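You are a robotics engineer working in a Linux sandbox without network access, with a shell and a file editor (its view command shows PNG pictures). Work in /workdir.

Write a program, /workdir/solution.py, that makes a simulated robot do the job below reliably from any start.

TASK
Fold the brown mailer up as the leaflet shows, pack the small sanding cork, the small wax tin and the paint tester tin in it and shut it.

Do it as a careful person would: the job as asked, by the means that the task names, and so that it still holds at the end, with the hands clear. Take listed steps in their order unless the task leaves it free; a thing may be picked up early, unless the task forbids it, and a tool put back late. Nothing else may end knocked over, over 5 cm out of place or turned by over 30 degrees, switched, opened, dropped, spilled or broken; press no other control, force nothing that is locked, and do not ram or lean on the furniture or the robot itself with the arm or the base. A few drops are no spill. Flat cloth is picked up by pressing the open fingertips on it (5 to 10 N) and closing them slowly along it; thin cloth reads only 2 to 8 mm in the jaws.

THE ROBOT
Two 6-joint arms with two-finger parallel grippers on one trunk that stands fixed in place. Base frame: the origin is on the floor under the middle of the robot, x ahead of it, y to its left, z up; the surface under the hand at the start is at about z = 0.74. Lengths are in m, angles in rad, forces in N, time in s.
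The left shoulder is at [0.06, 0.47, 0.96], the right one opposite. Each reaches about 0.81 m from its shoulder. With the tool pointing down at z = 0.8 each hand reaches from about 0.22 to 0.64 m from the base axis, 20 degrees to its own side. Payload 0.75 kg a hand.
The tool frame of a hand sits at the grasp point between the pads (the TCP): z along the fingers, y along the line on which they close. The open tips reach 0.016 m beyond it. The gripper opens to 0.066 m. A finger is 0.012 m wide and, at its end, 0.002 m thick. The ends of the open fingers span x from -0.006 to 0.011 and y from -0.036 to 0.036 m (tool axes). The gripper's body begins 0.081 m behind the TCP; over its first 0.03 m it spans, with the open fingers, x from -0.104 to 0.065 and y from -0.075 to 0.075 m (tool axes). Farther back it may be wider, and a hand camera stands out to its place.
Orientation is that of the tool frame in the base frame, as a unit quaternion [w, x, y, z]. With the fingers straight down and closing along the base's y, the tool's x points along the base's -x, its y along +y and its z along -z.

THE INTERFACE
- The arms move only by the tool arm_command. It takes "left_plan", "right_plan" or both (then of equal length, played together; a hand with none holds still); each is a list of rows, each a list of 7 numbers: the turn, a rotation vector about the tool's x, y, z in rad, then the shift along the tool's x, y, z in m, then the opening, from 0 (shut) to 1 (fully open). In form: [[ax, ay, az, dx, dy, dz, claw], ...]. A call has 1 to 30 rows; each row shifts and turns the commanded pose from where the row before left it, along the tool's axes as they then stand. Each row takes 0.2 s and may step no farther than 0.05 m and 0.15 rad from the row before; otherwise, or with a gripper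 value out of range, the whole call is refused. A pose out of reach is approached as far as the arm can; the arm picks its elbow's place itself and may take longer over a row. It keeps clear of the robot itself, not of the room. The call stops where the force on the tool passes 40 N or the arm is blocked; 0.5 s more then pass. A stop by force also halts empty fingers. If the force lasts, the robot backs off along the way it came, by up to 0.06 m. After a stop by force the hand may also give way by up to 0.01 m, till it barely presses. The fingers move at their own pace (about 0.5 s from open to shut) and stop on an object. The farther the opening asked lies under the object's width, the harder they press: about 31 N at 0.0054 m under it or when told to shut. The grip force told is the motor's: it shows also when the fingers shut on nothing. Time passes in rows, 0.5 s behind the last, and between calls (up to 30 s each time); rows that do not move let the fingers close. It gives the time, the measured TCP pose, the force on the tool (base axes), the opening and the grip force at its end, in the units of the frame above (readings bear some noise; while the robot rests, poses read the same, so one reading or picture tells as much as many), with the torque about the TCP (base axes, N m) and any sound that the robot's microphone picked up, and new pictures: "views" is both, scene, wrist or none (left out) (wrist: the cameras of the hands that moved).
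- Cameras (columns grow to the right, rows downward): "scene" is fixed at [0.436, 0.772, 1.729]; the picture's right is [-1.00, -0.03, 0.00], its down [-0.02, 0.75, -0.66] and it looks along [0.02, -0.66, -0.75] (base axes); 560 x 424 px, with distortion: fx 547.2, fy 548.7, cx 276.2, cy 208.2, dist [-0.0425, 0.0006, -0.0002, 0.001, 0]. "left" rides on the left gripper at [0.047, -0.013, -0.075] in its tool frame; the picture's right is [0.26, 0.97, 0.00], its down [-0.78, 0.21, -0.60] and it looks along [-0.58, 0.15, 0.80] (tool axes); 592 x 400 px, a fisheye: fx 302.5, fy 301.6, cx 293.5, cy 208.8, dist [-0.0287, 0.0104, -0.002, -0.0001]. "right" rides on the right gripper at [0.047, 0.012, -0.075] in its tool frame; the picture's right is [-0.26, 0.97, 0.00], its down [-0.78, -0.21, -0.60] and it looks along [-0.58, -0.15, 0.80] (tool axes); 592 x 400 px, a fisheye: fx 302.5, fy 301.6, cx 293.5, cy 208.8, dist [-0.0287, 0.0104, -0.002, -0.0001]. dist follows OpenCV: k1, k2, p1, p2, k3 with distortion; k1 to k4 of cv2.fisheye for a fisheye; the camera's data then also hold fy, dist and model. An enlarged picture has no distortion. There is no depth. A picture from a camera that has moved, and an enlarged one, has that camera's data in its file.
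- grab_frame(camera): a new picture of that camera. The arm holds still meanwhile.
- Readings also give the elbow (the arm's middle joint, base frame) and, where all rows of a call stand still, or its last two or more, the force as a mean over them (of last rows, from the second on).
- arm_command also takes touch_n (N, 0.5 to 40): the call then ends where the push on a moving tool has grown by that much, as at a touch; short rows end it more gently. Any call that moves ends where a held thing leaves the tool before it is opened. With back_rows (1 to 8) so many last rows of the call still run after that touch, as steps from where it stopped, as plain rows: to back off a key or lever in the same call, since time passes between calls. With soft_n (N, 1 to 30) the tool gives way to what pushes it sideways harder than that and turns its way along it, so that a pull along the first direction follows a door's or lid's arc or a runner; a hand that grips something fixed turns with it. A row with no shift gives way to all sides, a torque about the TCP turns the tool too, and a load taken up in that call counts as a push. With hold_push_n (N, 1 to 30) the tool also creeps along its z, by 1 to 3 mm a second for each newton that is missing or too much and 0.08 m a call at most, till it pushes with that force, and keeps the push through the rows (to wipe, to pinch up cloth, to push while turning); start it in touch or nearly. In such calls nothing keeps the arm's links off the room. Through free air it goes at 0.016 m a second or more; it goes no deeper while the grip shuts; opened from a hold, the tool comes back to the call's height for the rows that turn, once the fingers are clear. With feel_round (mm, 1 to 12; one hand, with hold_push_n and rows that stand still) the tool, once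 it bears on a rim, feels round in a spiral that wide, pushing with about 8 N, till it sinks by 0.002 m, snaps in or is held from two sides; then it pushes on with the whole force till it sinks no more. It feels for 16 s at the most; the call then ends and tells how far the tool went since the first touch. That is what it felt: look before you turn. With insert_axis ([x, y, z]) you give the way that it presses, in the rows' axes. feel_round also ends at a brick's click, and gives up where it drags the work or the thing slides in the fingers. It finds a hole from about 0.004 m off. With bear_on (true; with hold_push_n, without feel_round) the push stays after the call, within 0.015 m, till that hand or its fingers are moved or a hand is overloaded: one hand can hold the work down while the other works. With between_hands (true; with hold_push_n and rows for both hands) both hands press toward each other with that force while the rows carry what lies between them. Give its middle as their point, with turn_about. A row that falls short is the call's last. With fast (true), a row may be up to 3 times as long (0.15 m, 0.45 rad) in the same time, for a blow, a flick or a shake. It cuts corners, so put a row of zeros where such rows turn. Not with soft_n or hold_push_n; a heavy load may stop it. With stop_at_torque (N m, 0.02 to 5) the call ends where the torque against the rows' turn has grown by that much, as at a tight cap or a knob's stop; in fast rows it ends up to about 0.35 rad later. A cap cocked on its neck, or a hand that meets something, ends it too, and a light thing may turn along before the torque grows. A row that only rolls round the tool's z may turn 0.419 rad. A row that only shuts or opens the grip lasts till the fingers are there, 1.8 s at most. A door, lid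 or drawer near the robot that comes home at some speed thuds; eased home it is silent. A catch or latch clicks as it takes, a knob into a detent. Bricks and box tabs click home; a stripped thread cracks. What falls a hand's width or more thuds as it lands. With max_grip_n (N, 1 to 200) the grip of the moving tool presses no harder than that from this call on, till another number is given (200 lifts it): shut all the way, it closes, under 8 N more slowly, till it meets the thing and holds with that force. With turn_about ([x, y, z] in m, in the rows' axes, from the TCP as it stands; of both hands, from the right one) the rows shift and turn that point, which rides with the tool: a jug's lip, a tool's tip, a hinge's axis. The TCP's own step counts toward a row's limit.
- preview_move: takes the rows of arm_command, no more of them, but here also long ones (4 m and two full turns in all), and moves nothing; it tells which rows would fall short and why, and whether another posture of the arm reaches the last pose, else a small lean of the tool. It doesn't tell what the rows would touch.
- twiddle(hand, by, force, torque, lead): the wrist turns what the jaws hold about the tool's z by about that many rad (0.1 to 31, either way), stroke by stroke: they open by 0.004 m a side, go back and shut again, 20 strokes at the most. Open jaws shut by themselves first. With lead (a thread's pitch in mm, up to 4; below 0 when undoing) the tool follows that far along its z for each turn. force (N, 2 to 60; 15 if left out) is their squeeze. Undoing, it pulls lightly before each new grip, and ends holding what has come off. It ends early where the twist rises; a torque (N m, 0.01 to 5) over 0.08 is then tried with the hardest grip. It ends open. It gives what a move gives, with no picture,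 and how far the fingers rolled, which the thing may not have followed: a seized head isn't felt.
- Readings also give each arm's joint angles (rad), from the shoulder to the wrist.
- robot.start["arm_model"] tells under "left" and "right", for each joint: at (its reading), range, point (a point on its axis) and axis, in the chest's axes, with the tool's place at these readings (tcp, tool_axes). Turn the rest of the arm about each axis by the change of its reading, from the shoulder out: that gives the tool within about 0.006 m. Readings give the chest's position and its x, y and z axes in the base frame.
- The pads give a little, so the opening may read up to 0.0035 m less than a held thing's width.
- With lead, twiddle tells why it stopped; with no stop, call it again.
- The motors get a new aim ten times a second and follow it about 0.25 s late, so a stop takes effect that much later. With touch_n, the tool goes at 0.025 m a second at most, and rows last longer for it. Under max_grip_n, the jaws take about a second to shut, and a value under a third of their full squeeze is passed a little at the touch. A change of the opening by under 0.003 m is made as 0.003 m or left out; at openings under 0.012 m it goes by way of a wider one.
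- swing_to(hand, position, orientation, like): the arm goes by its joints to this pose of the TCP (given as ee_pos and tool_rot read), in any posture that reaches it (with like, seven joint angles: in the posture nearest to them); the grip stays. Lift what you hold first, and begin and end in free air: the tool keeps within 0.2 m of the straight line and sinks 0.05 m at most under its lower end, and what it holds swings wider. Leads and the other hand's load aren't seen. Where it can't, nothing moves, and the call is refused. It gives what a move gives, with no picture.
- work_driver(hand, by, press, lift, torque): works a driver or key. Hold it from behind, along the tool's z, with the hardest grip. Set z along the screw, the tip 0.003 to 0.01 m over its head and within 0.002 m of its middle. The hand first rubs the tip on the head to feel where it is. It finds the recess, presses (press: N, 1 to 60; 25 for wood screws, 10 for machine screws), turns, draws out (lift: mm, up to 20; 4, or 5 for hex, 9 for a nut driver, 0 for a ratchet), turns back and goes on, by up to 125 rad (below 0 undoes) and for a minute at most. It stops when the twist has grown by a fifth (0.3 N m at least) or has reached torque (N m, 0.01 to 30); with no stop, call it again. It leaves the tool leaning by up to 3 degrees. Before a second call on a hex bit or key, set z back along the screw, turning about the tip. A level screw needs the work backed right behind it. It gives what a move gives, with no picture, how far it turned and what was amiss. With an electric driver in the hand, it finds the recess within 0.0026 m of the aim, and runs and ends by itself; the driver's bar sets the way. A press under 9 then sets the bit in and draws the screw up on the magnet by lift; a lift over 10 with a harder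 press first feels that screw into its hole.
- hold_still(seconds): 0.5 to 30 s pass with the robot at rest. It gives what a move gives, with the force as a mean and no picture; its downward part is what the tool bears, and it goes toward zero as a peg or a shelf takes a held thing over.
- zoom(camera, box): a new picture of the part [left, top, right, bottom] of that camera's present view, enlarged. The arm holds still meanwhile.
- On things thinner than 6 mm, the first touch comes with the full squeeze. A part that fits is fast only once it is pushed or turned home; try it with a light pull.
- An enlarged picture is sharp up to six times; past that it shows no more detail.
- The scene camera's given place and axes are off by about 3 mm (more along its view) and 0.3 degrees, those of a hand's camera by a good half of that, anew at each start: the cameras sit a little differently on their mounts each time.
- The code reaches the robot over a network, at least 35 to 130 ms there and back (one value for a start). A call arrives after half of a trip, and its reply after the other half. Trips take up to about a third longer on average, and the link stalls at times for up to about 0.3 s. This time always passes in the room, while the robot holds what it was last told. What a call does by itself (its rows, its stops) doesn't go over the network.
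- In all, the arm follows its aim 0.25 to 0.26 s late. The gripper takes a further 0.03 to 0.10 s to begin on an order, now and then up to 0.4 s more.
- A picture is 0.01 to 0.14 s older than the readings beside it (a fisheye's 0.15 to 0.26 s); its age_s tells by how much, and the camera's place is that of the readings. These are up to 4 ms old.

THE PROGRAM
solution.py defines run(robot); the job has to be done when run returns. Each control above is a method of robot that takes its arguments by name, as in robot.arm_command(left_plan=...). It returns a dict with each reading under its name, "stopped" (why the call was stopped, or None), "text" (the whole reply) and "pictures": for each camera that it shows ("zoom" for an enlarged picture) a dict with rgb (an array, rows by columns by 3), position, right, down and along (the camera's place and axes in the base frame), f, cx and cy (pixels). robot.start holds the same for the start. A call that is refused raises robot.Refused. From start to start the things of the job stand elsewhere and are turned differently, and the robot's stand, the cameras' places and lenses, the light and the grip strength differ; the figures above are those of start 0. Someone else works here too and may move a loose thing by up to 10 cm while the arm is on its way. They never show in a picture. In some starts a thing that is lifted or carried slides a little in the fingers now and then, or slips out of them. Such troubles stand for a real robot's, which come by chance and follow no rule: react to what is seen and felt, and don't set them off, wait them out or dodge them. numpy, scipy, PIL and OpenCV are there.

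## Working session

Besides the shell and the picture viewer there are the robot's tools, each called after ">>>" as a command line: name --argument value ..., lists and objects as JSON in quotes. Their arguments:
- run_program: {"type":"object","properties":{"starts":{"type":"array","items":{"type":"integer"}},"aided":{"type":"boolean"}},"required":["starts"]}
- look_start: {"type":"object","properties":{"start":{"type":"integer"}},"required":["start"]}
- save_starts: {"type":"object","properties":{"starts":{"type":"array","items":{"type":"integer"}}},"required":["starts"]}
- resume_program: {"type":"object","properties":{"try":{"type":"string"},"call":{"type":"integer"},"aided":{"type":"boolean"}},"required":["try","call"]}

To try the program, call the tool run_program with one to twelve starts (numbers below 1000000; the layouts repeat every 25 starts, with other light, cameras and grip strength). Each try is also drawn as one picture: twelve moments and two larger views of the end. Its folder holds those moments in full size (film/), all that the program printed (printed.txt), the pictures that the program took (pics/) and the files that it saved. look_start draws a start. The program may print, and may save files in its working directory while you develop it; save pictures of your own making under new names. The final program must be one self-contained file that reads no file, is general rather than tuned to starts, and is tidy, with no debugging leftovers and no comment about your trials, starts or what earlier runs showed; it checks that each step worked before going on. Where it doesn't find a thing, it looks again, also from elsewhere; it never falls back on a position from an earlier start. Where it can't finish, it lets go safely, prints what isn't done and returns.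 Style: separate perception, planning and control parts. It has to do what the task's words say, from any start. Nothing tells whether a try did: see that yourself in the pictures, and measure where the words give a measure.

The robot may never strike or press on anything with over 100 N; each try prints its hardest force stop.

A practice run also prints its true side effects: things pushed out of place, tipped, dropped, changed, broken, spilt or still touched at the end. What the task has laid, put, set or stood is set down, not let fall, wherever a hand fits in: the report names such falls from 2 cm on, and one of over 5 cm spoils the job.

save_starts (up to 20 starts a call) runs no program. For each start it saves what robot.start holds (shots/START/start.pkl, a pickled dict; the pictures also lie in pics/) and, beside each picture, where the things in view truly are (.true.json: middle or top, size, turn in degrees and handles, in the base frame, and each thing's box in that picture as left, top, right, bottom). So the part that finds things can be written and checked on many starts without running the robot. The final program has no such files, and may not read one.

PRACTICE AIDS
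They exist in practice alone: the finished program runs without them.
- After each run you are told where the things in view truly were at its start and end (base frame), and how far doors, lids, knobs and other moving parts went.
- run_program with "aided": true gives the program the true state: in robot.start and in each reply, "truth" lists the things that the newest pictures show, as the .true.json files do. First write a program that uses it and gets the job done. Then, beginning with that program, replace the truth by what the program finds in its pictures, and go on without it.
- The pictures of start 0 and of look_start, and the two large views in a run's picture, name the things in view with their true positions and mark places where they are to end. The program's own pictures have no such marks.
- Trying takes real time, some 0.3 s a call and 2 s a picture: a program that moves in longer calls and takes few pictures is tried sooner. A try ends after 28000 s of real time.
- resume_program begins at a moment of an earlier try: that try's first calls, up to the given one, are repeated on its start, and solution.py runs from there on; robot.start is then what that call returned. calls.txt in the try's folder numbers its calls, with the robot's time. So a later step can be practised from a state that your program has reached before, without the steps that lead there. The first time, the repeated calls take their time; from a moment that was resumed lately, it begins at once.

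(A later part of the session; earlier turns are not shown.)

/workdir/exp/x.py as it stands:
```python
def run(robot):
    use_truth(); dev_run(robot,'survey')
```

```bash
cd /workdir && ls && wc -l src/*.py && cat mk.sh
```

```text
exp
last.sh
mk.sh
old
pics
runs
shots
solution.py
src
start0
tools
view
  236 src/a_geom.py
  151 src/b_model.py
  463 src/c_percept.py
  462 src/d_plan.py
  111 src/d_room.py
  219 src/e_control.py
  479 src/f_job.py
 2121 total
#!/bin/bash
# mk.sh exp/x.py [checkpoint.pkl]
cd /workdir; cat src/*.py exp/dev.py > solution.py
[ -n "$2" ] && echo "CK='$(base64 -w0 $2)'" >> solution.py
cat $1 >> solution.py; python3 -c "import ast;ast.parse(open('solution.py').read())"; date
```

```bash
cd /workdir && cat src/a_geom.py src/b_model.py
```

```text
import re
from functools import cached_property
from itertools import product
from typing import NamedTuple

import cv2
import numpy as np
from scipy.ndimage import map_coordinates
from scipy.optimize import least_squares
from scipy.spatial import ConvexHull
from scipy.spatial.distance import cdist
from scipy.spatial.transform import Rotation

# ======================================================================================
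# Geometry and kinematics. Lengths are in mm, joint angles in rad, other angles in degrees.
# ======================================================================================

LEFT, RIGHT = 1, -1
SIDES = (LEFT, RIGHT)
NAME = {LEFT: "left", RIGHT: "right"}
TABLE_Z = 740.0
EX, EY, EZ = np.eye(3)

UPPER_ARM = np.array([59.55, 0.0, 300.0])
FOREARM, HAND_LENGTH = 300.0, 199.8
JOINT_LOW = np.array([-3.0, -1.78, 0.45, -3.0, 0.1, -3.02])  # elbow and wrist keep to one side of straight
JOINT_HIGH = np.array([3.0, 1.19, 2.95, 3.0, 2.15, 3.02])
TIP = np.array([3.0, 0.0, 16.0])  # middle of the shut fingertips in the tool frame
FULL_OPENING = 66.0


def unit(v):
    v = np.asarray(v, float)
    return v / (np.linalg.norm(v, axis=-1, keepdims=True) + 1e-12)


def sind(a):
    return np.sin(np.radians(a))


def cosd(a):
    return np.cos(np.radians(a))


def wrap(a):
    return (a + 180.0) % 360.0 - 180.0


def heading(v):
    return np.degrees(np.arctan2(v[1], v[0]))


def turn(axis, degrees):
    return cv2.Rodrigues(np.radians(degrees) * unit(axis))[0]


def rotvec(R):
    return Rotation.from_matrix(R).as_rotvec()


def pose(R=None, p=(0, 0, 0)):
    T = np.eye(4)
    if R is not None:
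        T[:3, :3] = R
    T[:3, 3] = p
    return T


def inverse(T):
    return pose(T[:3, :3].T, -T[:3, :3].T @ T[:3, 3])


def apply(T, points):
    return np.asarray(points, float) @ T[:3, :3].T + T[:3, 3]


def turn_about(point, axis, degrees):
    R = turn(axis, degrees)
    return pose(R, point - R @ point)


def shifted(T, by):
    return pose(p=by) @ T


def nudge(x):
    """The pose for a small shift (mm) and turn (rad), given as six numbers."""
    return pose(cv2.Rodrigues(np.array(x[3:6], float))[0], x[:3])


def as_nudge(T):
    return np.r_[T[:3, 3], rotvec(T[:3, :3])]


def on_table(x, y, yaw):
    return pose(turn(EZ, yaw), (x, y, TABLE_Z))


def place_of(frame):
    return np.array([*frame[:2, 3], heading(frame[:3, 0])])


def blend(A, B, s):
    """The pose a share s of the way from A to B; the fingertips go straight."""
    R = A[:3, :3] @ cv2.Rodrigues(s * rotvec(A[:3, :3].T @ B[:3, :3]))[0]
    return pose(R, (1 - s) * apply(A, TIP) + s * apply(B, TIP) - R @ TIP)


def _rz(a):
    c, s = np.cos(a), np.sin(a)
    return np.array([[c, -s, 0], [s, c, 0], [0, 0, 1.0]])


def _ry(a):
    c, s = np.cos(a), np.sin(a)
    return np.array([[c, 0, s], [0, 1.0, 0], [-s, 0, c]])


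def shoulder(side):
    return np.array([60.0, 470.0 * side, 960.0])


def _links(side, q):
    """Joint axes, a point on each, and the tool pose. Both arms use the right arm's joint signs here."""
    upper = _rz(q[0]) @ _ry(q[1])
    fore = upper @ _ry(q[2]) @ _rz(q[3])
    R = fore @ _ry(q[4]) @ _rz(q[5])
    elbow = shoulder(side) + upper @ UPPER_ARM
    wrist = elbow + FOREARM * fore[:, 2]
    axes = np.array([EZ, upper[:, 1], upper[:, 1], fore[:, 2], fore[:, 1], R[:, 2]])
    points = np.array([shoulder(side), shoulder(side), elbow, wrist, wrist, wrist])
    return axes, points, pose(R, wrist + HAND_LENGTH * R[:, 2])


def forward(side, q):
    return _links(side, q)[2]


def jacobian(side, q, point=TIP):
    """Shift of a point of the tool (first three rows) and turn of the tool, for each joint."""
    axes, points, T = _links(side, q)
    return np.hstack([np.cross(axes, apply(T, point) - points), axes]).T


def arm_angles(side, T):
    """Joint angles for a tool pose, heedless of their limits. For a pose beyond its reach the arm is stretched out."""
    w = T[:3, 3] - HAND_LENGTH * T[:3, 2] - shoulder(side)
    upper, kink = np.linalg.norm(UPPER_ARM), np.arctan2(UPPER_ARM[0], UPPER_ARM[2])
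    bend = np.arccos(np.clip((w @ w - upper**2 - FOREARM**2) / (2 * upper * FOREARM), -1, 1))
    lean = np.arctan2(np.hypot(w[0], w[1]), w[2]) - np.arctan2(FOREARM * np.sin(bend), upper + FOREARM * np.cos(bend))
    waist = np.arctan2(w[1], w[0])
    M = (_rz(waist) @ _ry(lean + bend)).T @ T[:3, :3]
    q = np.array([waist, lean - kink, bend + kink, np.arctan2(M[1, 2], M[0, 2]),
                  np.arccos(np.clip(M[2, 2], -1, 1)), np.arctan2(M[2, 1], -M[2, 0])])
    usual = side * np.array([0, 0, 0, -0.2, 0, 0.09])
    return usual + (q - usual + np.pi) % (2 * np.pi) - np.pi


def solve_arm(side, T, margin=0.0):
    """Joint angles for a tool pose; None if it is out of reach or within `margin` of a limit."""
    q = arm_angles(side, T)
    return q if np.all(q > JOINT_LOW + margin) and np.all(q < JOINT_HIGH - margin) else None


class Linkage(NamedTuple):
    """An arm as it truly is: its camera's pose on the hand, the errors of its joint readings, and that of its base."""

    side: int
    mount: np.ndarray
    offsets: np.ndarray = np.zeros(6)
    base: np.ndarray = np.eye(4)

    def tool(self, q):
        return self.base @ forward(self.side, q + self.offsets)

    def joints(self, T):
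        """The readings for a tool pose. At the edge of its reach, the hand leans a little about its fingertips."""
        low, high = JOINT_LOW + (-self.offsets).clip(0), JOINT_HIGH - self.offsets.clip(0)
        q = arm_angles(self.side, inverse(self.base) @ T) - self.offsets
        if np.all(q >= low) and np.all(q <= high):
            return q
        tips = pose(p=TIP)
        fit = least_squares(lambda q: as_nudge(inverse(T @ tips) @ self.tool(q) @ tips) * np.repeat([1, 10], 3),
                            q.clip(low + 1e-3, high - 1e-3), bounds=(low, high))
        if np.linalg.norm(fit.fun) > 2.5:
            raise Trouble(f"the {NAME[self.side]} hand cannot reach {np.round(T[:3, 3])}")
        return fit.x


class Step(NamedTuple):
    """A waypoint of a hand: its pose, its opening, and the force (N) that its fingertips exert."""

    pose: np.ndarray
    opening: float
    push: np.ndarray = np.zeros(3)

    def placed(self, frame):
        return Step(frame @ self.pose, self.opening, frame[:3, :3] @ self.push)

    def mirrored(self, side):
        """A step planned for the left hand, as the hand on `side` makes it."""
        S = np.diag([1.0, side, 1.0, 1.0])
        return Step(S @ self.pose @ S, self.opening, S[:3, :3] @ self.push)

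    def moved(self, by):
        return Step(shifted(self.pose, by), self.opening)

    def pushing(self, push):
        return Step(self.pose, self.opening, np.asarray(push, float))

    def opened(self, opening):
        return Step(self.pose, opening, self.push)

    @property
    def lowest(self):
        """The lowest corner of the fingertips."""
        ys = self.opening / 2 + np.array([0.0, 2.0])
        corners = apply(self.pose, [(x, y, TIP[2]) for x in (-2.5, 8.5) for y in (*ys, *-ys)])
        return corners[corners[:, 2].argmin()]

    def placed_like(self, other):
        """The same bearing, with the fingertips where the other step has them."""
        return self.moved(apply(other.pose, TIP) - apply(self.pose, TIP))

    def resting_at(self, level):
        return self.moved((level - self.lowest[2]) * EZ)

    def toward(self, other, s):
        return Step(blend(self.pose, other.pose, s), (1 - s) * self.opening + s * other.opening,
                    (1 - s) * self.push + s * other.push)


class Trouble(Exception):
    """A step could not be done."""


# ======================================================================================
# The mailer. Its frame lies on the table under the middle of the floor panel:
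# x (u) runs toward the lid, y (v) to the left, z up. Panels are given as they lie flat.
# ======================================================================================

CARD = 2.7
HALF_DEPTH, HALF_WIDTH, WALL = 54.0, 88.3, 58.0
EAR_V, WALL_TOP_V, INNER_V, INNER_END_V = 85.0, 146.4, 153.2, 207.7
LID_U, TUCK_U, TUCK_END_U, WING_V = 112.0, 216.0, 266.7, 77.0
EAR_END_V, WING_END_V = 133.7, 125.3


class Panel:
    """A stiff panel on a crease. `creased` lists the polygon's sides that are creases, not cuts."""

    def __init__(self, parent, hinge, outward, polygon, creased):
        self.parent = parent
        self.hinge = np.array([*hinge, CARD / 2])
        self.outward = np.array([*outward, 0.0])
        self.axis = np.cross(self.outward, EZ)
        self.polygon = np.array(polygon, float)
        self.creased = [i % len(polygon) for i in creased]

    def turned(self, angle):
        return turn_about(self.hinge, self.axis, angle)


def _both_halves(half):
    return half + [(u, -v) for u, v in half[::-1]]


def _build_panels():
    panels = {
        "floor": Panel(None, (0, 0), (1, 0), _both_halves([(-54, 88.3), (54, 88.3)]), [0, 1, 2, 3]),
        "front": Panel("floor", (-HALF_DEPTH, 0), (-1, 0),
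                       _both_halves([(-54, 85), (-112, 85), (-112, 10.5), (-104.5, 7.4), (-101.5, 0.1)]), [0, -2, -1]),
        "back": Panel("floor", (HALF_DEPTH, 0), (1, 0), _both_halves([(54, 85), (112, 85)]), [0, 1, 2, 3]),
        "lid": Panel("back", (LID_U, 0), (1, 0), _both_halves([(112, 77), (216, 77)]), [0, 1, 2, 3]),
        "tuck": Panel("lid", (TUCK_U, 0), (1, 0), _both_halves(
            [(216, 72.3), (246.7, 72.3), (254.4, 70.8), (260.8, 66.4), (265.2, 60), (266.7, 52.3)]), [-1]),
    }
    ear = [(57, 85), (57, 129.7), (61, 133.7), (93.7, 133.7), (108.2, 109.3), (109.2, 85)]
    wing = [(114, 77), (116, 87.3), (122.3, 97.3), (130.7, 107), (143, 116.7), (158, 125.3), (191.7, 125.3), (208.5, 77)]
    inner = [(50.7, 153.2), (48, 207.7), (39, 207.7), (37, 210.7), (20, 210.7), (18, 207.7)]
    for s in SIDES:
        for name, parent, polygon, creased in (
            ("front ear", "front", [(-u, v) for u, v in ear], [-1]),
            ("back ear", "back", ear, [-1]),
            ("outer", "floor", [(-55, 88.3), (-55, 146.4), (55, 146.4), (55, 88.3)], [1, 3]),
            ("top", ("outer", s), [(-51, 146.4), (-51, 153.2), (51, 153.2), (51, 146.4)], [1, 3]),
            ("inner", ("top", s), [(-u, v) for u, v in inner] + inner[::-1], [-1]),
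            ("wing", "lid", wing, [-1]),
        ):
            panels[name, s] = Panel(parent, (0, s * polygon[0][1]), (0, s), [(u, s * v) for u, v in polygon], creased)
    return panels


PANELS = _build_panels()
BACK, FRONT = 1, -1
WALL_AT = {BACK: "back", FRONT: "front"}
EAR_AT = {BACK: "back ear", FRONT: "front ear"}
ROLLED = {"outer": 89.6, "top": 82.0, "inner": 98.0, "front ear": 89.6, "back ear": 89.6}
SPRUNG = {"outer": 51.0, "top": 43.0, "inner": 69.0}  # a side that has been rolled, but is not held by its tabs


def label(name):
    return name if isinstance(name, str) else f"{NAME[name[1]]} {name[0]}"


def hangs_on(name, other):
    return name is not None and (name == other or hangs_on(PANELS[name].parent, other))


def as_left(name, side):
    """What a panel is to the left hand, if it is `name` to the hand on `side`."""
    return name if isinstance(name, str) else (name[0], name[1] * side)


def kept(angle, seconds=1.0):
    """About where a crease comes to rest after it has been held at `angle`."""
    return np.interp(seconds, [1, 6, 20], [0.52, 0.62, 0.655]) * (angle - 12.5)


class Mailer:
    """Where the mailer lies, how far each crease is folded, and which sides are locked by their tabs."""

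    locked = ()

    def __init__(self, frame, folds=None, locked=()):
        self.frame, self.locked = frame, locked
        self.folds = {name: 0.0 for name in PANELS} | (folds or {}) | self.locked_folds()

    def at(self, frame):
        return Mailer(frame, self.folds, self.locked)

    def folded(self, folds):
        return Mailer(self.frame, self.folds | folds, self.locked)

    def is_rolled(self, side):
        return self.folds["outer", side] > 80 and self.folds["top", side] + self.folds["inner", side] > 150

    def locked_folds(self):
        walls = {"front": 89.6, "back": 89.6} if len(self.locked) == 2 else {}
        return {"floor": 0.0} | walls | {(name, side): angle for side in self.locked for name, angle in ROLLED.items()}

    def free_folds(self):
        return {name: angle for name, angle in self.folds.items() if name not in self.locked_folds()}

    def folds_from(self, side):
        return {as_left(name, side): angle for name, angle in self.folds.items()}

    def placement(self, name):
        """Takes a point of a panel from the flat blank to the mailer's frame."""
        panel = PANELS[name]
        if panel.parent is None:
            return np.eye(4)
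        return self.placement(panel.parent) @ panel.turned(self.folds[name])

    def placements(self):
        """For each panel, the pose that takes its points from the flat blank to the base frame."""
        placed = {None: self.frame}
        for name, panel in PANELS.items():
            placed[name] = placed[panel.parent] @ panel.turned(self.folds[name]) if self.folds[name] else placed[panel.parent]
        return np.array([placed[name] for name in PANELS])


class Thing(NamedTuple):
    """A thing to pack. Its frame lies under its middle; the jaws close along its y, across `width`.

    Its top's colour, against the table's, is given by ranges of log(red / blue) and of how much log(red / green) exceeds a third of that.
    """

    name: str
    length: float
    width: float
    height: float
    is_round: bool
    brownness: tuple
    redness: tuple

    @property
    def radius(self):
        return self.width / 2 if self.is_round else np.hypot(self.length, self.width) / 2


CORK = Thing("sanding cork", 68.0, 44.0, 19.0, False, (0.47, 1.2), (0.01, 0.2))
WAX = Thing("wax tin", 50.0, 50.0, 20.0, True, (-0.1, 0.3), (-0.12, -0.012))
PAINT = Thing("paint tester tin", 44.0, 44.0, 26.0, True, (0.4, 1.4), (-0.2, -0.005))
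THINGS = (CORK, WAX, PAINT)
```

```bash
cd /workdir && cat src/c_percept.py | head -420
```

```text
# ======================================================================================
# Perception
# ======================================================================================


class View:
    """A picture with its camera, whose `frame` has the columns right, down, along and position.

    `white` is the table's colour in that camera. `arms` holds, for each side, the spheres that covered
    that arm. A hand's camera has its `side` and the arm's joint readings `q`.
    """

    def __init__(self, picture, frame=None, white=None, arms=None, side=None, q=None):
        self.arms, self.side, self.q = arms, side, q
        self.rgb = np.asarray(picture["rgb"])
        self.white = white if white is not None else table_colour(self.rgb)
        self.focal = np.array([picture["f"], picture.get("fy", picture["f"])])
        self.centre = np.array([picture["cx"], picture["cy"]])
        self.model, self.dist = picture.get("model"), picture.get("dist")
        self.frame = frame if frame is not None else self.reported_frame(picture)

    @staticmethod
    def reported_frame(picture):
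        R = Rotation.from_matrix(np.stack([picture[k] for k in ("right", "down", "along")], 1)).as_matrix()
        return pose(R, 1000 * np.asarray(picture["position"]))

    def project(self, points, frame=None):
        x, y, z = np.moveaxis(apply(inverse(self.frame if frame is None else frame), points), -1, 0)
        if self.model == "fisheye":
            r = np.hypot(x, y) + 1e-9
            angle = np.minimum(np.arctan2(r, z), 1.6)
            scale = angle * np.polyval([*self.dist[::-1], 1], angle**2) / r
            x, y = x * scale, y * scale
        else:
            x, y = x / np.maximum(z, 1), y / np.maximum(z, 1)
            if self.dist is not None:
                k1, k2, p1, p2, k3 = self.dist
                r2 = np.minimum(x * x + y * y, 2)
                gain = 1 + k1 * r2 + k2 * r2**2 + k3 * r2**3
                x, y = (x * gain + 2 * p1 * x * y + p2 * (r2 + 2 * x * x),
                        y * gain + p1 * (r2 + 2 * y * y) + 2 * p2 * x * y)
        return np.stack([x, y], -1) * self.focal + self.centre

    def shows(self, pixels, margin=3):
        return np.all((pixels > margin) & (pixels < np.array(self.rgb.shape[1::-1]) - 1 - margin), axis=-1)

    def behind_robot(self, points):
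        eye, (stand_x, _, stand_z) = self.frame[:3, 3], apply(*STAND)
        under_stand = eye[0] + (points[..., 0] - eye[0]) * (stand_z - eye[2]) / (points[..., 2] - eye[2]) < stand_x
        centres, radii = np.vstack(list(self.arms.values())) - eye, np.tile(ARM_RADII, 2)
        along = unit(points - eye) @ centres.T
        between = (along > radii + 10) & (along < np.linalg.norm(points - eye, axis=-1)[..., None])
        return np.any(between & ((centres**2).sum(1) - along**2 < radii**2), axis=-1) | (under_stand & (points[..., 2] < stand_z))

    @cached_property
    def colours(self):
        return cv2.GaussianBlur((self.rgb * (self.white.mean() / self.white)).astype(np.float32), (0, 0), 0.6)

    @cached_property
    def lit(self):
        """0 on the robot and on what else is dark, 1 elsewhere."""
        dark = cv2.morphologyEx((self.colours[..., 0] < 70).astype(np.uint8), cv2.MORPH_OPEN, np.ones((9, 9)))
        return 1.0 - cv2.dilate(dark, np.ones((5, 5)))

    @cached_property
    def hues(self):
        """The logarithms of red over blue and of red over green."""
        logs = np.log(cv2.GaussianBlur(self.colours, (0, 0), 0.8) + 8)
        return logs[..., 0] - logs[..., 2], logs[..., 0] - logs[..., 1]

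    @cached_property
    def cardness(self):
        """1 on what has the colour of the card, -1 on what is pale, and 0 in the dark."""
        pale = self.colours[..., 0] > 0.55 * np.percentile(self.colours[::4, ::4, 0], 80)
        return np.clip((self.hues[0] - 0.19) / 0.08, -1.0 * pale, 1) * self.lit

    @cached_property
    def contrasts(self):
        """Brownness and brightness, each as a share of that of the brightest card nearby."""
        red, _, blue = np.moveaxis(self.colours, -1, 0)
        light = cv2.GaussianBlur(cv2.dilate(red, np.ones((15, 15))), (0, 0), 5) + 20
        return (red - blue) / (0.3 * light), red / light


def table_colour(rgb):
    """The table is the least brown of the large, bright things in view."""
    colours = cv2.blur(rgb, (5, 5))[::4, ::4].reshape(-1, 3) + 1.0
    colours = colours[colours[:, 0] > 0.6 * np.percentile(colours[:, 0], 90)]
    brown = np.log(colours[:, 0] / colours[:, 2])
    return np.median(colours[brown < np.percentile(brown, 10) + 0.12], axis=0)


def sample(image, pixels):
    return map_coordinates(image, [pixels[..., 1], pixels[..., 0]], order=1, cval=0.0)


# ---- the mailer's edges in a picture


def _rims():
    """Points all round each panel as it lies flat: the panel's number, the place, the way out, and whether it is a crease."""
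    rims = []
    for number, panel in enumerate(PANELS.values()):
        sense = np.sign(cv2.contourArea(panel.polygon.astype(np.float32), True))
        corners = np.c_[panel.polygon, np.full(len(panel.polygon), CARD / 2)]
        for i, (a, b) in enumerate(zip(corners, np.roll(corners, -1, axis=0))):
            count = int(np.linalg.norm(b - a) / 4.5)
            rims += [(number, a + (k + 0.5) / count * (b - a), sense * np.cross(unit(b - a), EZ), i in panel.creased)
                     for k in range(count)]
    return [np.array(column) for column in zip(*rims)]


RIM_PANEL, RIM_PLACE, RIM_OUT, RIM_CREASED = _rims()
PANEL_BOUNDS = [ConvexHull(panel.polygon).equations for panel in PANELS.values()]


class Edges:
    """The rim points that a camera should see as edges. `placements` has a row of panel poses for each case.

    Only the panels in `hiding`, as they stand in the first case, are taken to hide or back an edge.
    """

    def __init__(self, view, camera, placements, rims=slice(None), hiding=range(len(PANELS))):
        case, rim = (grid.ravel() for grid in np.meshgrid(np.arange(len(placements)), np.arange(len(RIM_PANEL))[rims]))
        T, eye = placements[case, RIM_PANEL[rim]], camera[:3, 3]
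        middle = np.einsum("nij,nj->ni", T[:, :3, :3], RIM_PLACE[rim]) + T[:, :3, 3]
        out, up = np.einsum("nij,nj->ni", T[:, :3, :3], RIM_OUT[rim]), T[:, :3, 2]
        sight = unit(eye - middle)
        facing, facing_cut = (sight * up).sum(1), (sight * out).sum(1)
        face = np.sign(facing)
        points = middle + CARD / 2 * face[:, None] * up
        pixels = view.project(points, camera)
        across = unit(view.project(points + 0.1 * np.cross(out, up), camera) - pixels) @ [[0, 1], [-1, 0]]
        across *= np.sign(((view.project(points + 0.1 * out, camera) - pixels) * across).sum(1))[:, None]
        cut = ((view.project(2 * middle - points, camera) - pixels) * across).sum(1).clip(0) * ~RIM_CREASED[rim]
        near, far = (np.min([ray_hits(placements[0, k], PANEL_BOUNDS[k], eye, middle + beyond * out) for k in hiding], axis=0)
                     for beyond in (1.5, 4.5))
        backed = np.isfinite(np.minimum(near, far))
        seen = view.shows(pixels) & (near > 0.999) & (sample(view.lit, pixels) > 0.9) & (np.abs(facing) > -0.15 * facing_cut)
        seen &= ~RIM_CREASED[rim] | (~backed & (facing < -0.15))
        seen[seen] = ~view.behind_robot(apply(view.frame @ inverse(camera), points[seen]))
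        self.view = view
        self.case, self.rim, self.pixels, self.across, self.cut, self.backed = (
            column[seen] for column in (case, rim, pixels, across, cut, backed))
        self.length = np.hypot(facing, facing_cut)[seen]
        self.plain = ~self.backed | (self.cut > 1)  # the others show only where the light falls differently
        self.flat = RIM_PLACE[self.rim] + CARD / 2 * face[seen, None] * EZ

    def response(self, shifts):
        """For each edge and each shift across it, how much the picture looks like the end of a face there.

        The card's brown ends there, and where the cut is turned toward the camera, it shows as a dark line.
        """
        brownness, brightness = self.view.contrasts

        def drop(image, beyond):
            inside, outside = (sample(image, self.pixels[:, None] + (shifts + beyond + d)[..., None] * self.across[:, None])
                               for d in (-1.3, 1.3))
            return inside - outside

        step = drop(brownness, 0)
        line = drop(brightness, 0) - drop(brightness, self.cut[:, None])
        return np.where(self.backed[:, None], np.abs(step), step) + line

    def find(self, reach):
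        """How far across each edge the picture has it, within `reach` pixels, and whether it has it at all."""
        shifts = np.linspace(-reach, reach, 49)
        response = self.response(shifts)
        best = (response * (1 - 0.02 * np.abs(shifts).clip(3, 25))).argmax(1)
        strong = response[np.arange(len(best)), best] > np.where(self.backed, 0.15, 0.25)
        return shifts[best], strong & (np.abs(shifts[best]) < reach)

    def moved(self, camera, placements):
        """How far across themselves the edges move when the camera and the panels stand like this."""
        T = placements[RIM_PANEL[self.rim]]
        points = np.einsum("nij,nj->ni", T[:, :3, :3], self.flat) + T[:, :3, 3]
        return ((self.view.project(points, camera) - self.pixels) * self.across).sum(1)


def ray_hits(placement, bounds, eye, points):
    """At which multiple of the way from the eye to each point a panel is met; infinite where it is not."""
    eye, points = apply(inverse(placement), eye), apply(inverse(placement), points)
    share = (CARD / 2 - eye[2]) / (points[:, 2] - eye[2] + 1e-9)
    met = eye[:2] + share[:, None] * (points - eye)[:, :2]
    return np.where((share > 0) & np.all(met @ bounds[:, :2].T + bounds[:, 2] < 0, axis=1), share, np.inf)


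def settle(views, stage, x, spreads, reaches):
    """Adjusts the numbers `x`, believed to lie within `spreads` of zero, till the edges lie on those in the views.

    `stage(x)` gives a camera pose and the panels' poses for each view.
    """
    x = np.array(x, float) / spreads
    for reach in reaches:
        edges = [Edges(view, camera, placements[None]) for view, (camera, placements) in zip(views, stage(x * spreads))]
        shifts, found = (np.concatenate(column) for column in zip(*(e.find(reach) for e in edges)))
        slopes = np.array([np.concatenate([e.moved(*setting) for e, setting in zip(edges, stage((x + dx) * spreads))])
                           for dx in 1e-3 * np.eye(len(x))]).T / 1e-3
        change = np.zeros(len(x))
        for scale in np.array([1, 0.5, 0.3, 0.2, 0.2]) * reach:
            weighted = slopes.T * found / (1 + ((shifts - slopes @ change) / scale) ** 2) / max(1.5, reach / 2) ** 2
            change = np.linalg.solve(weighted @ slopes + np.eye(len(x)), weighted @ shifts - x)
        x += change
    return x * spreads


def agreement(views, cameras, mailer):
    """For each panel, how many edge points should be seen in the views, and how many of them are."""
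    counts = np.zeros((2, len(PANELS)))
    for view, camera in zip(views, cameras):
        edges = Edges(view, camera, mailer.placements()[None])
        found = edges.find(2.5)[1]
        for count, which in zip(counts, (found | edges.plain, found)):
            np.add.at(count, RIM_PANEL[edges.rim[which]], 1)
    return counts


# ---- finding the mailer


ALL_PLACES = np.mgrid[180:640:23, -420:260:23, -180:180:12].reshape(3, -1).T


def rough_frame(views, mailer, anywhere):
    """The frame in which the mailer best covers what looks like card: near where it is thought to be, or anywhere."""
    T = Mailer(np.eye(4), mailer.folds).placements()[RIM_PANEL]
    thought = place_of(mailer.frame)

    def card_at(places, every, beyond):
        points = np.einsum("nij,nj->ni", T[:, :3, :3], RIM_PLACE + beyond * RIM_OUT) + T[:, :3, 3]
        (x, y, yaw), (u, v, z) = np.moveaxis(places[..., None], -2, 0), points[::every].T
        world = np.stack([x + u * cosd(yaw) - v * sind(yaw), y + u * sind(yaw) + v * cosd(yaw), TABLE_Z + z + 0 * x], -1)
        return np.array([sample(view.cardness, view.project(world)) for view in views])

    def cover(places, every, slack):
        inside, outside = card_at(places, every, -slack), card_at(places, every, slack)
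        scores = np.minimum(inside, 2 * inside) + 3 * inside.clip(0) * (-outside).clip(0)
        return scores.mean((0, -1)) - np.abs(wrap(places[..., 2] - thought[2])) / 9000

    places = thought[None]
    if anywhere:
        places = np.vstack([places, ALL_PLACES[np.argsort(-cover(ALL_PLACES, 17, 14))[:20]]])
    for step in (12, 12, 6, 6, 3, 3, 1.5):
        around = places[:, None] + step * np.array(list(product((0, -1, 1), (0, -1, 1), (0, -0.4, 0.4))))
        scores = cover(around, 5, max(step * 0.7, 3))
        places = around[np.arange(len(places)), scores.argmax(1)]
    return on_table(*places[scores.max(1).argmax()])


def search_fold(views, mailer, name):
    """The angle of a crease at which the panels that it carries show the most edges."""
    carried = [k for k, other in enumerate(PANELS) if hangs_on(other, name)]
    others = [k for k in range(len(PANELS)) if k not in carried]
    rims = np.flatnonzero(np.isin(RIM_PANEL, carried) & ~RIM_CREASED)
    angles = np.arange(-24, 140, 1.0 if len(carried) > 3 else 2.0)
    placements = np.array([mailer.folded({name: angle}).placements() for angle in angles])
    every = 1 + len(rims) // 90
    scores = -np.abs(angles - mailer.folds[name]) / 15
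    for view in views:
        edges = Edges(view, view.frame, placements, rims[::every], others)
        taken = Edges(view, view.frame, placements[:1], ~np.isin(RIM_PANEL, carried) & ~RIM_CREASED, others).pixels
        new = cdist(edges.pixels, taken).min(1, initial=9) > 4
        strength = edges.response(np.arange(-2.0, 3.0)).max(1) / np.where(edges.backed, 0.12, 0.25)
        evidence = np.clip(strength - 1, np.where(edges.plain, -1, -0.2), np.where(new, 1, 0.2))
        scores += every * np.bincount(edges.case, evidence * edges.length, len(angles))
    return angles[scores.argmax()] if scores.max() > 4 else mailer.folds[name]


def refine_mailer(views, mailer, loose):
    """The mailer that fits the edges best, near the one given; and for each panel its `agreement` with them."""
    folds = [12.0 if name in loose else 4.0 if name in mailer.free_folds() else 0.001 for name in PANELS]
    spreads = np.r_[10, 10, 0.7, 0.01, 0.01, 0.1, folds, np.tile(np.repeat([0.4, 0.002], 3), len(views))]

    def unpack(x):
        place, folds, errors = np.split(x, [6, 6 + len(PANELS)])
        return (Mailer(mailer.frame @ nudge(place), {name: mailer.folds[name] + d for name, d in zip(PANELS, folds)}),
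                [view.frame @ nudge(error) for view, error in zip(views, errors.reshape(-1, 6))])

    def stage(x):
        fitted, cameras = unpack(x)
        return zip(cameras, [fitted.placements()] * len(views))

    fitted, cameras = unpack(settle(views, stage, 0 * spreads, spreads, (10, 6, 4, 3)))
    return fitted, agreement(views, cameras, fitted)


def fit_mailer(views, expected, loose):
    """The mailer as the views show it, or None.

    The creases named in `loose` may be far from what is expected; the first of them has to be in sight.
    """
    for anywhere in (False, True):
        mailer = Mailer(rough_frame(views, expected, anywhere), expected.folds)
        mailer, (due, seen) = refine_mailer(views, mailer, loose)
        for doubtful in (loose, ()):
            before = mailer
            for name, lacking in zip(PANELS, due - 1.6 * seen):
                if name in doubtful or (lacking > 3 and name in mailer.free_folds()):
                    mailer = mailer.folded({name: search_fold(views, mailer, name)})
            if mailer is not before:
                mailer, (due, seen) = refine_mailer(views, mailer, loose)
        in_doubt = any(seen[[hangs_on(other, name) for other in PANELS]].sum() < 8 for name in loose[:1])
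        if seen.sum() > max(0.7 * due.sum(), 60) and not in_doubt:
            return Mailer(on_table(*place_of(mailer.frame)), mailer.folds | mailer.locked_folds())
    return None


# ---- calibration


def sight_blank(view, frame):
    """The camera pose, in the frame of the flat blank, from which it looks as in this view; or None."""
    blank, camera = Mailer(np.eye(4)), inverse(frame) @ view.frame
    rims = np.flatnonzero(~RIM_CREASED)[::3]
    inside, outside = (RIM_PLACE[rims] + d * RIM_OUT[rims] for d in (-5, 5))

    def cover(camera):
        return (sample(view.cardness, view.project(inside, camera)) - sample(view.cardness, view.project(outside, camera))).sum()

    if view.side is None:
        camera = inverse(rough_frame([view], Mailer(frame), False)) @ view.frame
    else:
        camera = max((camera @ nudge([0, 0, 0, *turns]) for turns in product(np.arange(-4, 5) * 0.04, repeat=3)), key=cover)
    spreads = np.repeat([15.0, 0.06], 3)
    camera = camera @ nudge(settle([view], lambda x: [(camera @ nudge(x), blank.placements())], np.zeros(6), spreads,
                                   (24, 24, 16, 10, 6, 4, 3)))
    due, seen = agreement([view], [camera], blank).sum(1)
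    return camera if seen > max(0.65 * due, 80) else None


def find_blank(views):
    """The frame of the flat blank, as well as uncalibrated cameras tell it; or None."""
    for view in sorted(views, key=lambda view: view.side is not None):
        frame = rough_frame([view], Mailer(BENCH), True)
        if sight_blank(view, frame) is not None:
            return frame
    return None


class Calibration(NamedTuple):
    arms: dict
    scene: np.ndarray

    def camera(self, side, q):
        return self.scene if side is None else self.arms[side].tool(q) @ self.arms[side].mount


class Calibrator:
    """Works out how the arms and cameras truly stand from views of the flat blank."""

    ARM_SPREADS = np.array([[1.5, 1.5, 3, 0.003, 0.003, 0.003],  # the camera on the hand
                            [0.004, 0.008, 0.006, 0.05, 0.05, 0.05],  # the joints
                            [7, 4, 1, 0.005, 0.005, 0.015]])  # the base
    SCENE_SPREADS = np.array([3, 3, 6, 0.006, 0.006, 0.006])
    BLANK_SPREADS = np.array([30, 30, 0.01, 1e-4, 1e-4, 0.2])
    SIGHTING_NOISE = np.repeat([0.2, 0.001], 3)

    def __init__(self, reported):
        self.reported, self.frames, self.sightings = reported, [], []

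    def _calibration(self, x):
        arms = {}
        for (side, arm), (mount, offsets, base) in zip(self.reported.arms.items(), x[:36].reshape(2, 3, 6)):
            at_shoulder = pose(p=shoulder(side))
            arms[side] = Linkage(side, arm.mount @ nudge(mount), offsets, at_shoulder @ nudge(base) @ inverse(at_shoulder))
        return Calibration(arms, self.reported.scene @ nudge(x[36:42]))

    def _add(self, view, frame):
        camera, flat = sight_blank(view, frame), Mailer(np.eye(4)).placements()
        if camera is not None:
            edges = Edges(view, camera, flat[None])
            slopes = np.array([edges.moved(camera @ nudge(dx), flat) for dx in 1e-4 * np.eye(6)])[:, edges.find(2.5)[1]] / 1e-4
            weight = np.linalg.cholesky(np.linalg.inv(np.linalg.inv(slopes @ slopes.T) + np.diag(self.SIGHTING_NOISE**2))).T
            self.sightings.append((view.side, view.q, len(self.frames) - 1, inverse(camera), weight))

    def refined(self, views, frame):
        """The calibration that fits these views, with the blank at about `frame`, and all earlier ones."""
        self.frames.append(frame)
        for view in views:
            self._add(view, frame)
        spreads = np.concatenate([*self.ARM_SPREADS, *self.ARM_SPREADS, self.SCENE_SPREADS] + [self.BLANK_SPREADS] * len(self.frames))

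        def misfits(x):
            calibration = self._calibration(x)
            blanks = [inverse(frame @ nudge(error)) for frame, error in zip(self.frames, x[42:].reshape(-1, 6))]
            return np.array([weight @ as_nudge(seen @ blanks[k] @ calibration.camera(side, q))
                             for side, q, k, seen, weight in self.sightings]).reshape(-1, 6)

        x, trust = 0 * spreads, 1.0
        for tolerance in (30, 10, 6, 6):
            x = least_squares(lambda x: np.r_[x / spreads, (trust * misfits(x)).ravel()], x, x_scale=spreads, max_nfev=6).x
            trust = 1 / np.hypot(1, np.linalg.norm(misfits(x), axis=1, keepdims=True) / tolerance)
        return self._calibration(x)


# ---- finding the things


def table_grid(low, high, step, height):
    x, y = np.mgrid[low[0]:high[0]:step, low[1]:high[1]:step]
    return np.stack([x, y, np.full(x.shape, TABLE_Z + height)], -1)


def edge_field(images, least, blur):
    """Two maps that tell which way edges run; they fade where the slope is under `least`."""
    dx, dy = np.gradient(np.asarray(images, np.float32), axis=(1, 2))
    xx, xy, yy = (cv2.GaussianBlur(term.sum(0), (0, 0), blur) for term in (dx * dx, dx * dy, dy * dy))
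    return np.array([xx - yy, 2 * xy]) / (xx + yy + least**2)


def pixels_per_mm(view, points):
    to_eye = view.frame[:3, 3] - points
    return view.focal[0] * to_eye[..., 2] / (to_eye**2).sum(-1)


def match_top(thing, view, grid, yaws, least_slope):
    """The place on a grid at which a thing's top fits the view best; and how well its outline and its colour do."""
    pixels, step = view.project(grid), grid[1, 0, 0] - grid[0, 0, 0]
    usable = view.shows(pixels) & (pixels_per_mm(view, grid) > 0.27) & (np.hypot(grid[..., 0], grid[..., 1]) < 800)
    brown, red = (sample(hue, pixels) for hue in view.hues)
```

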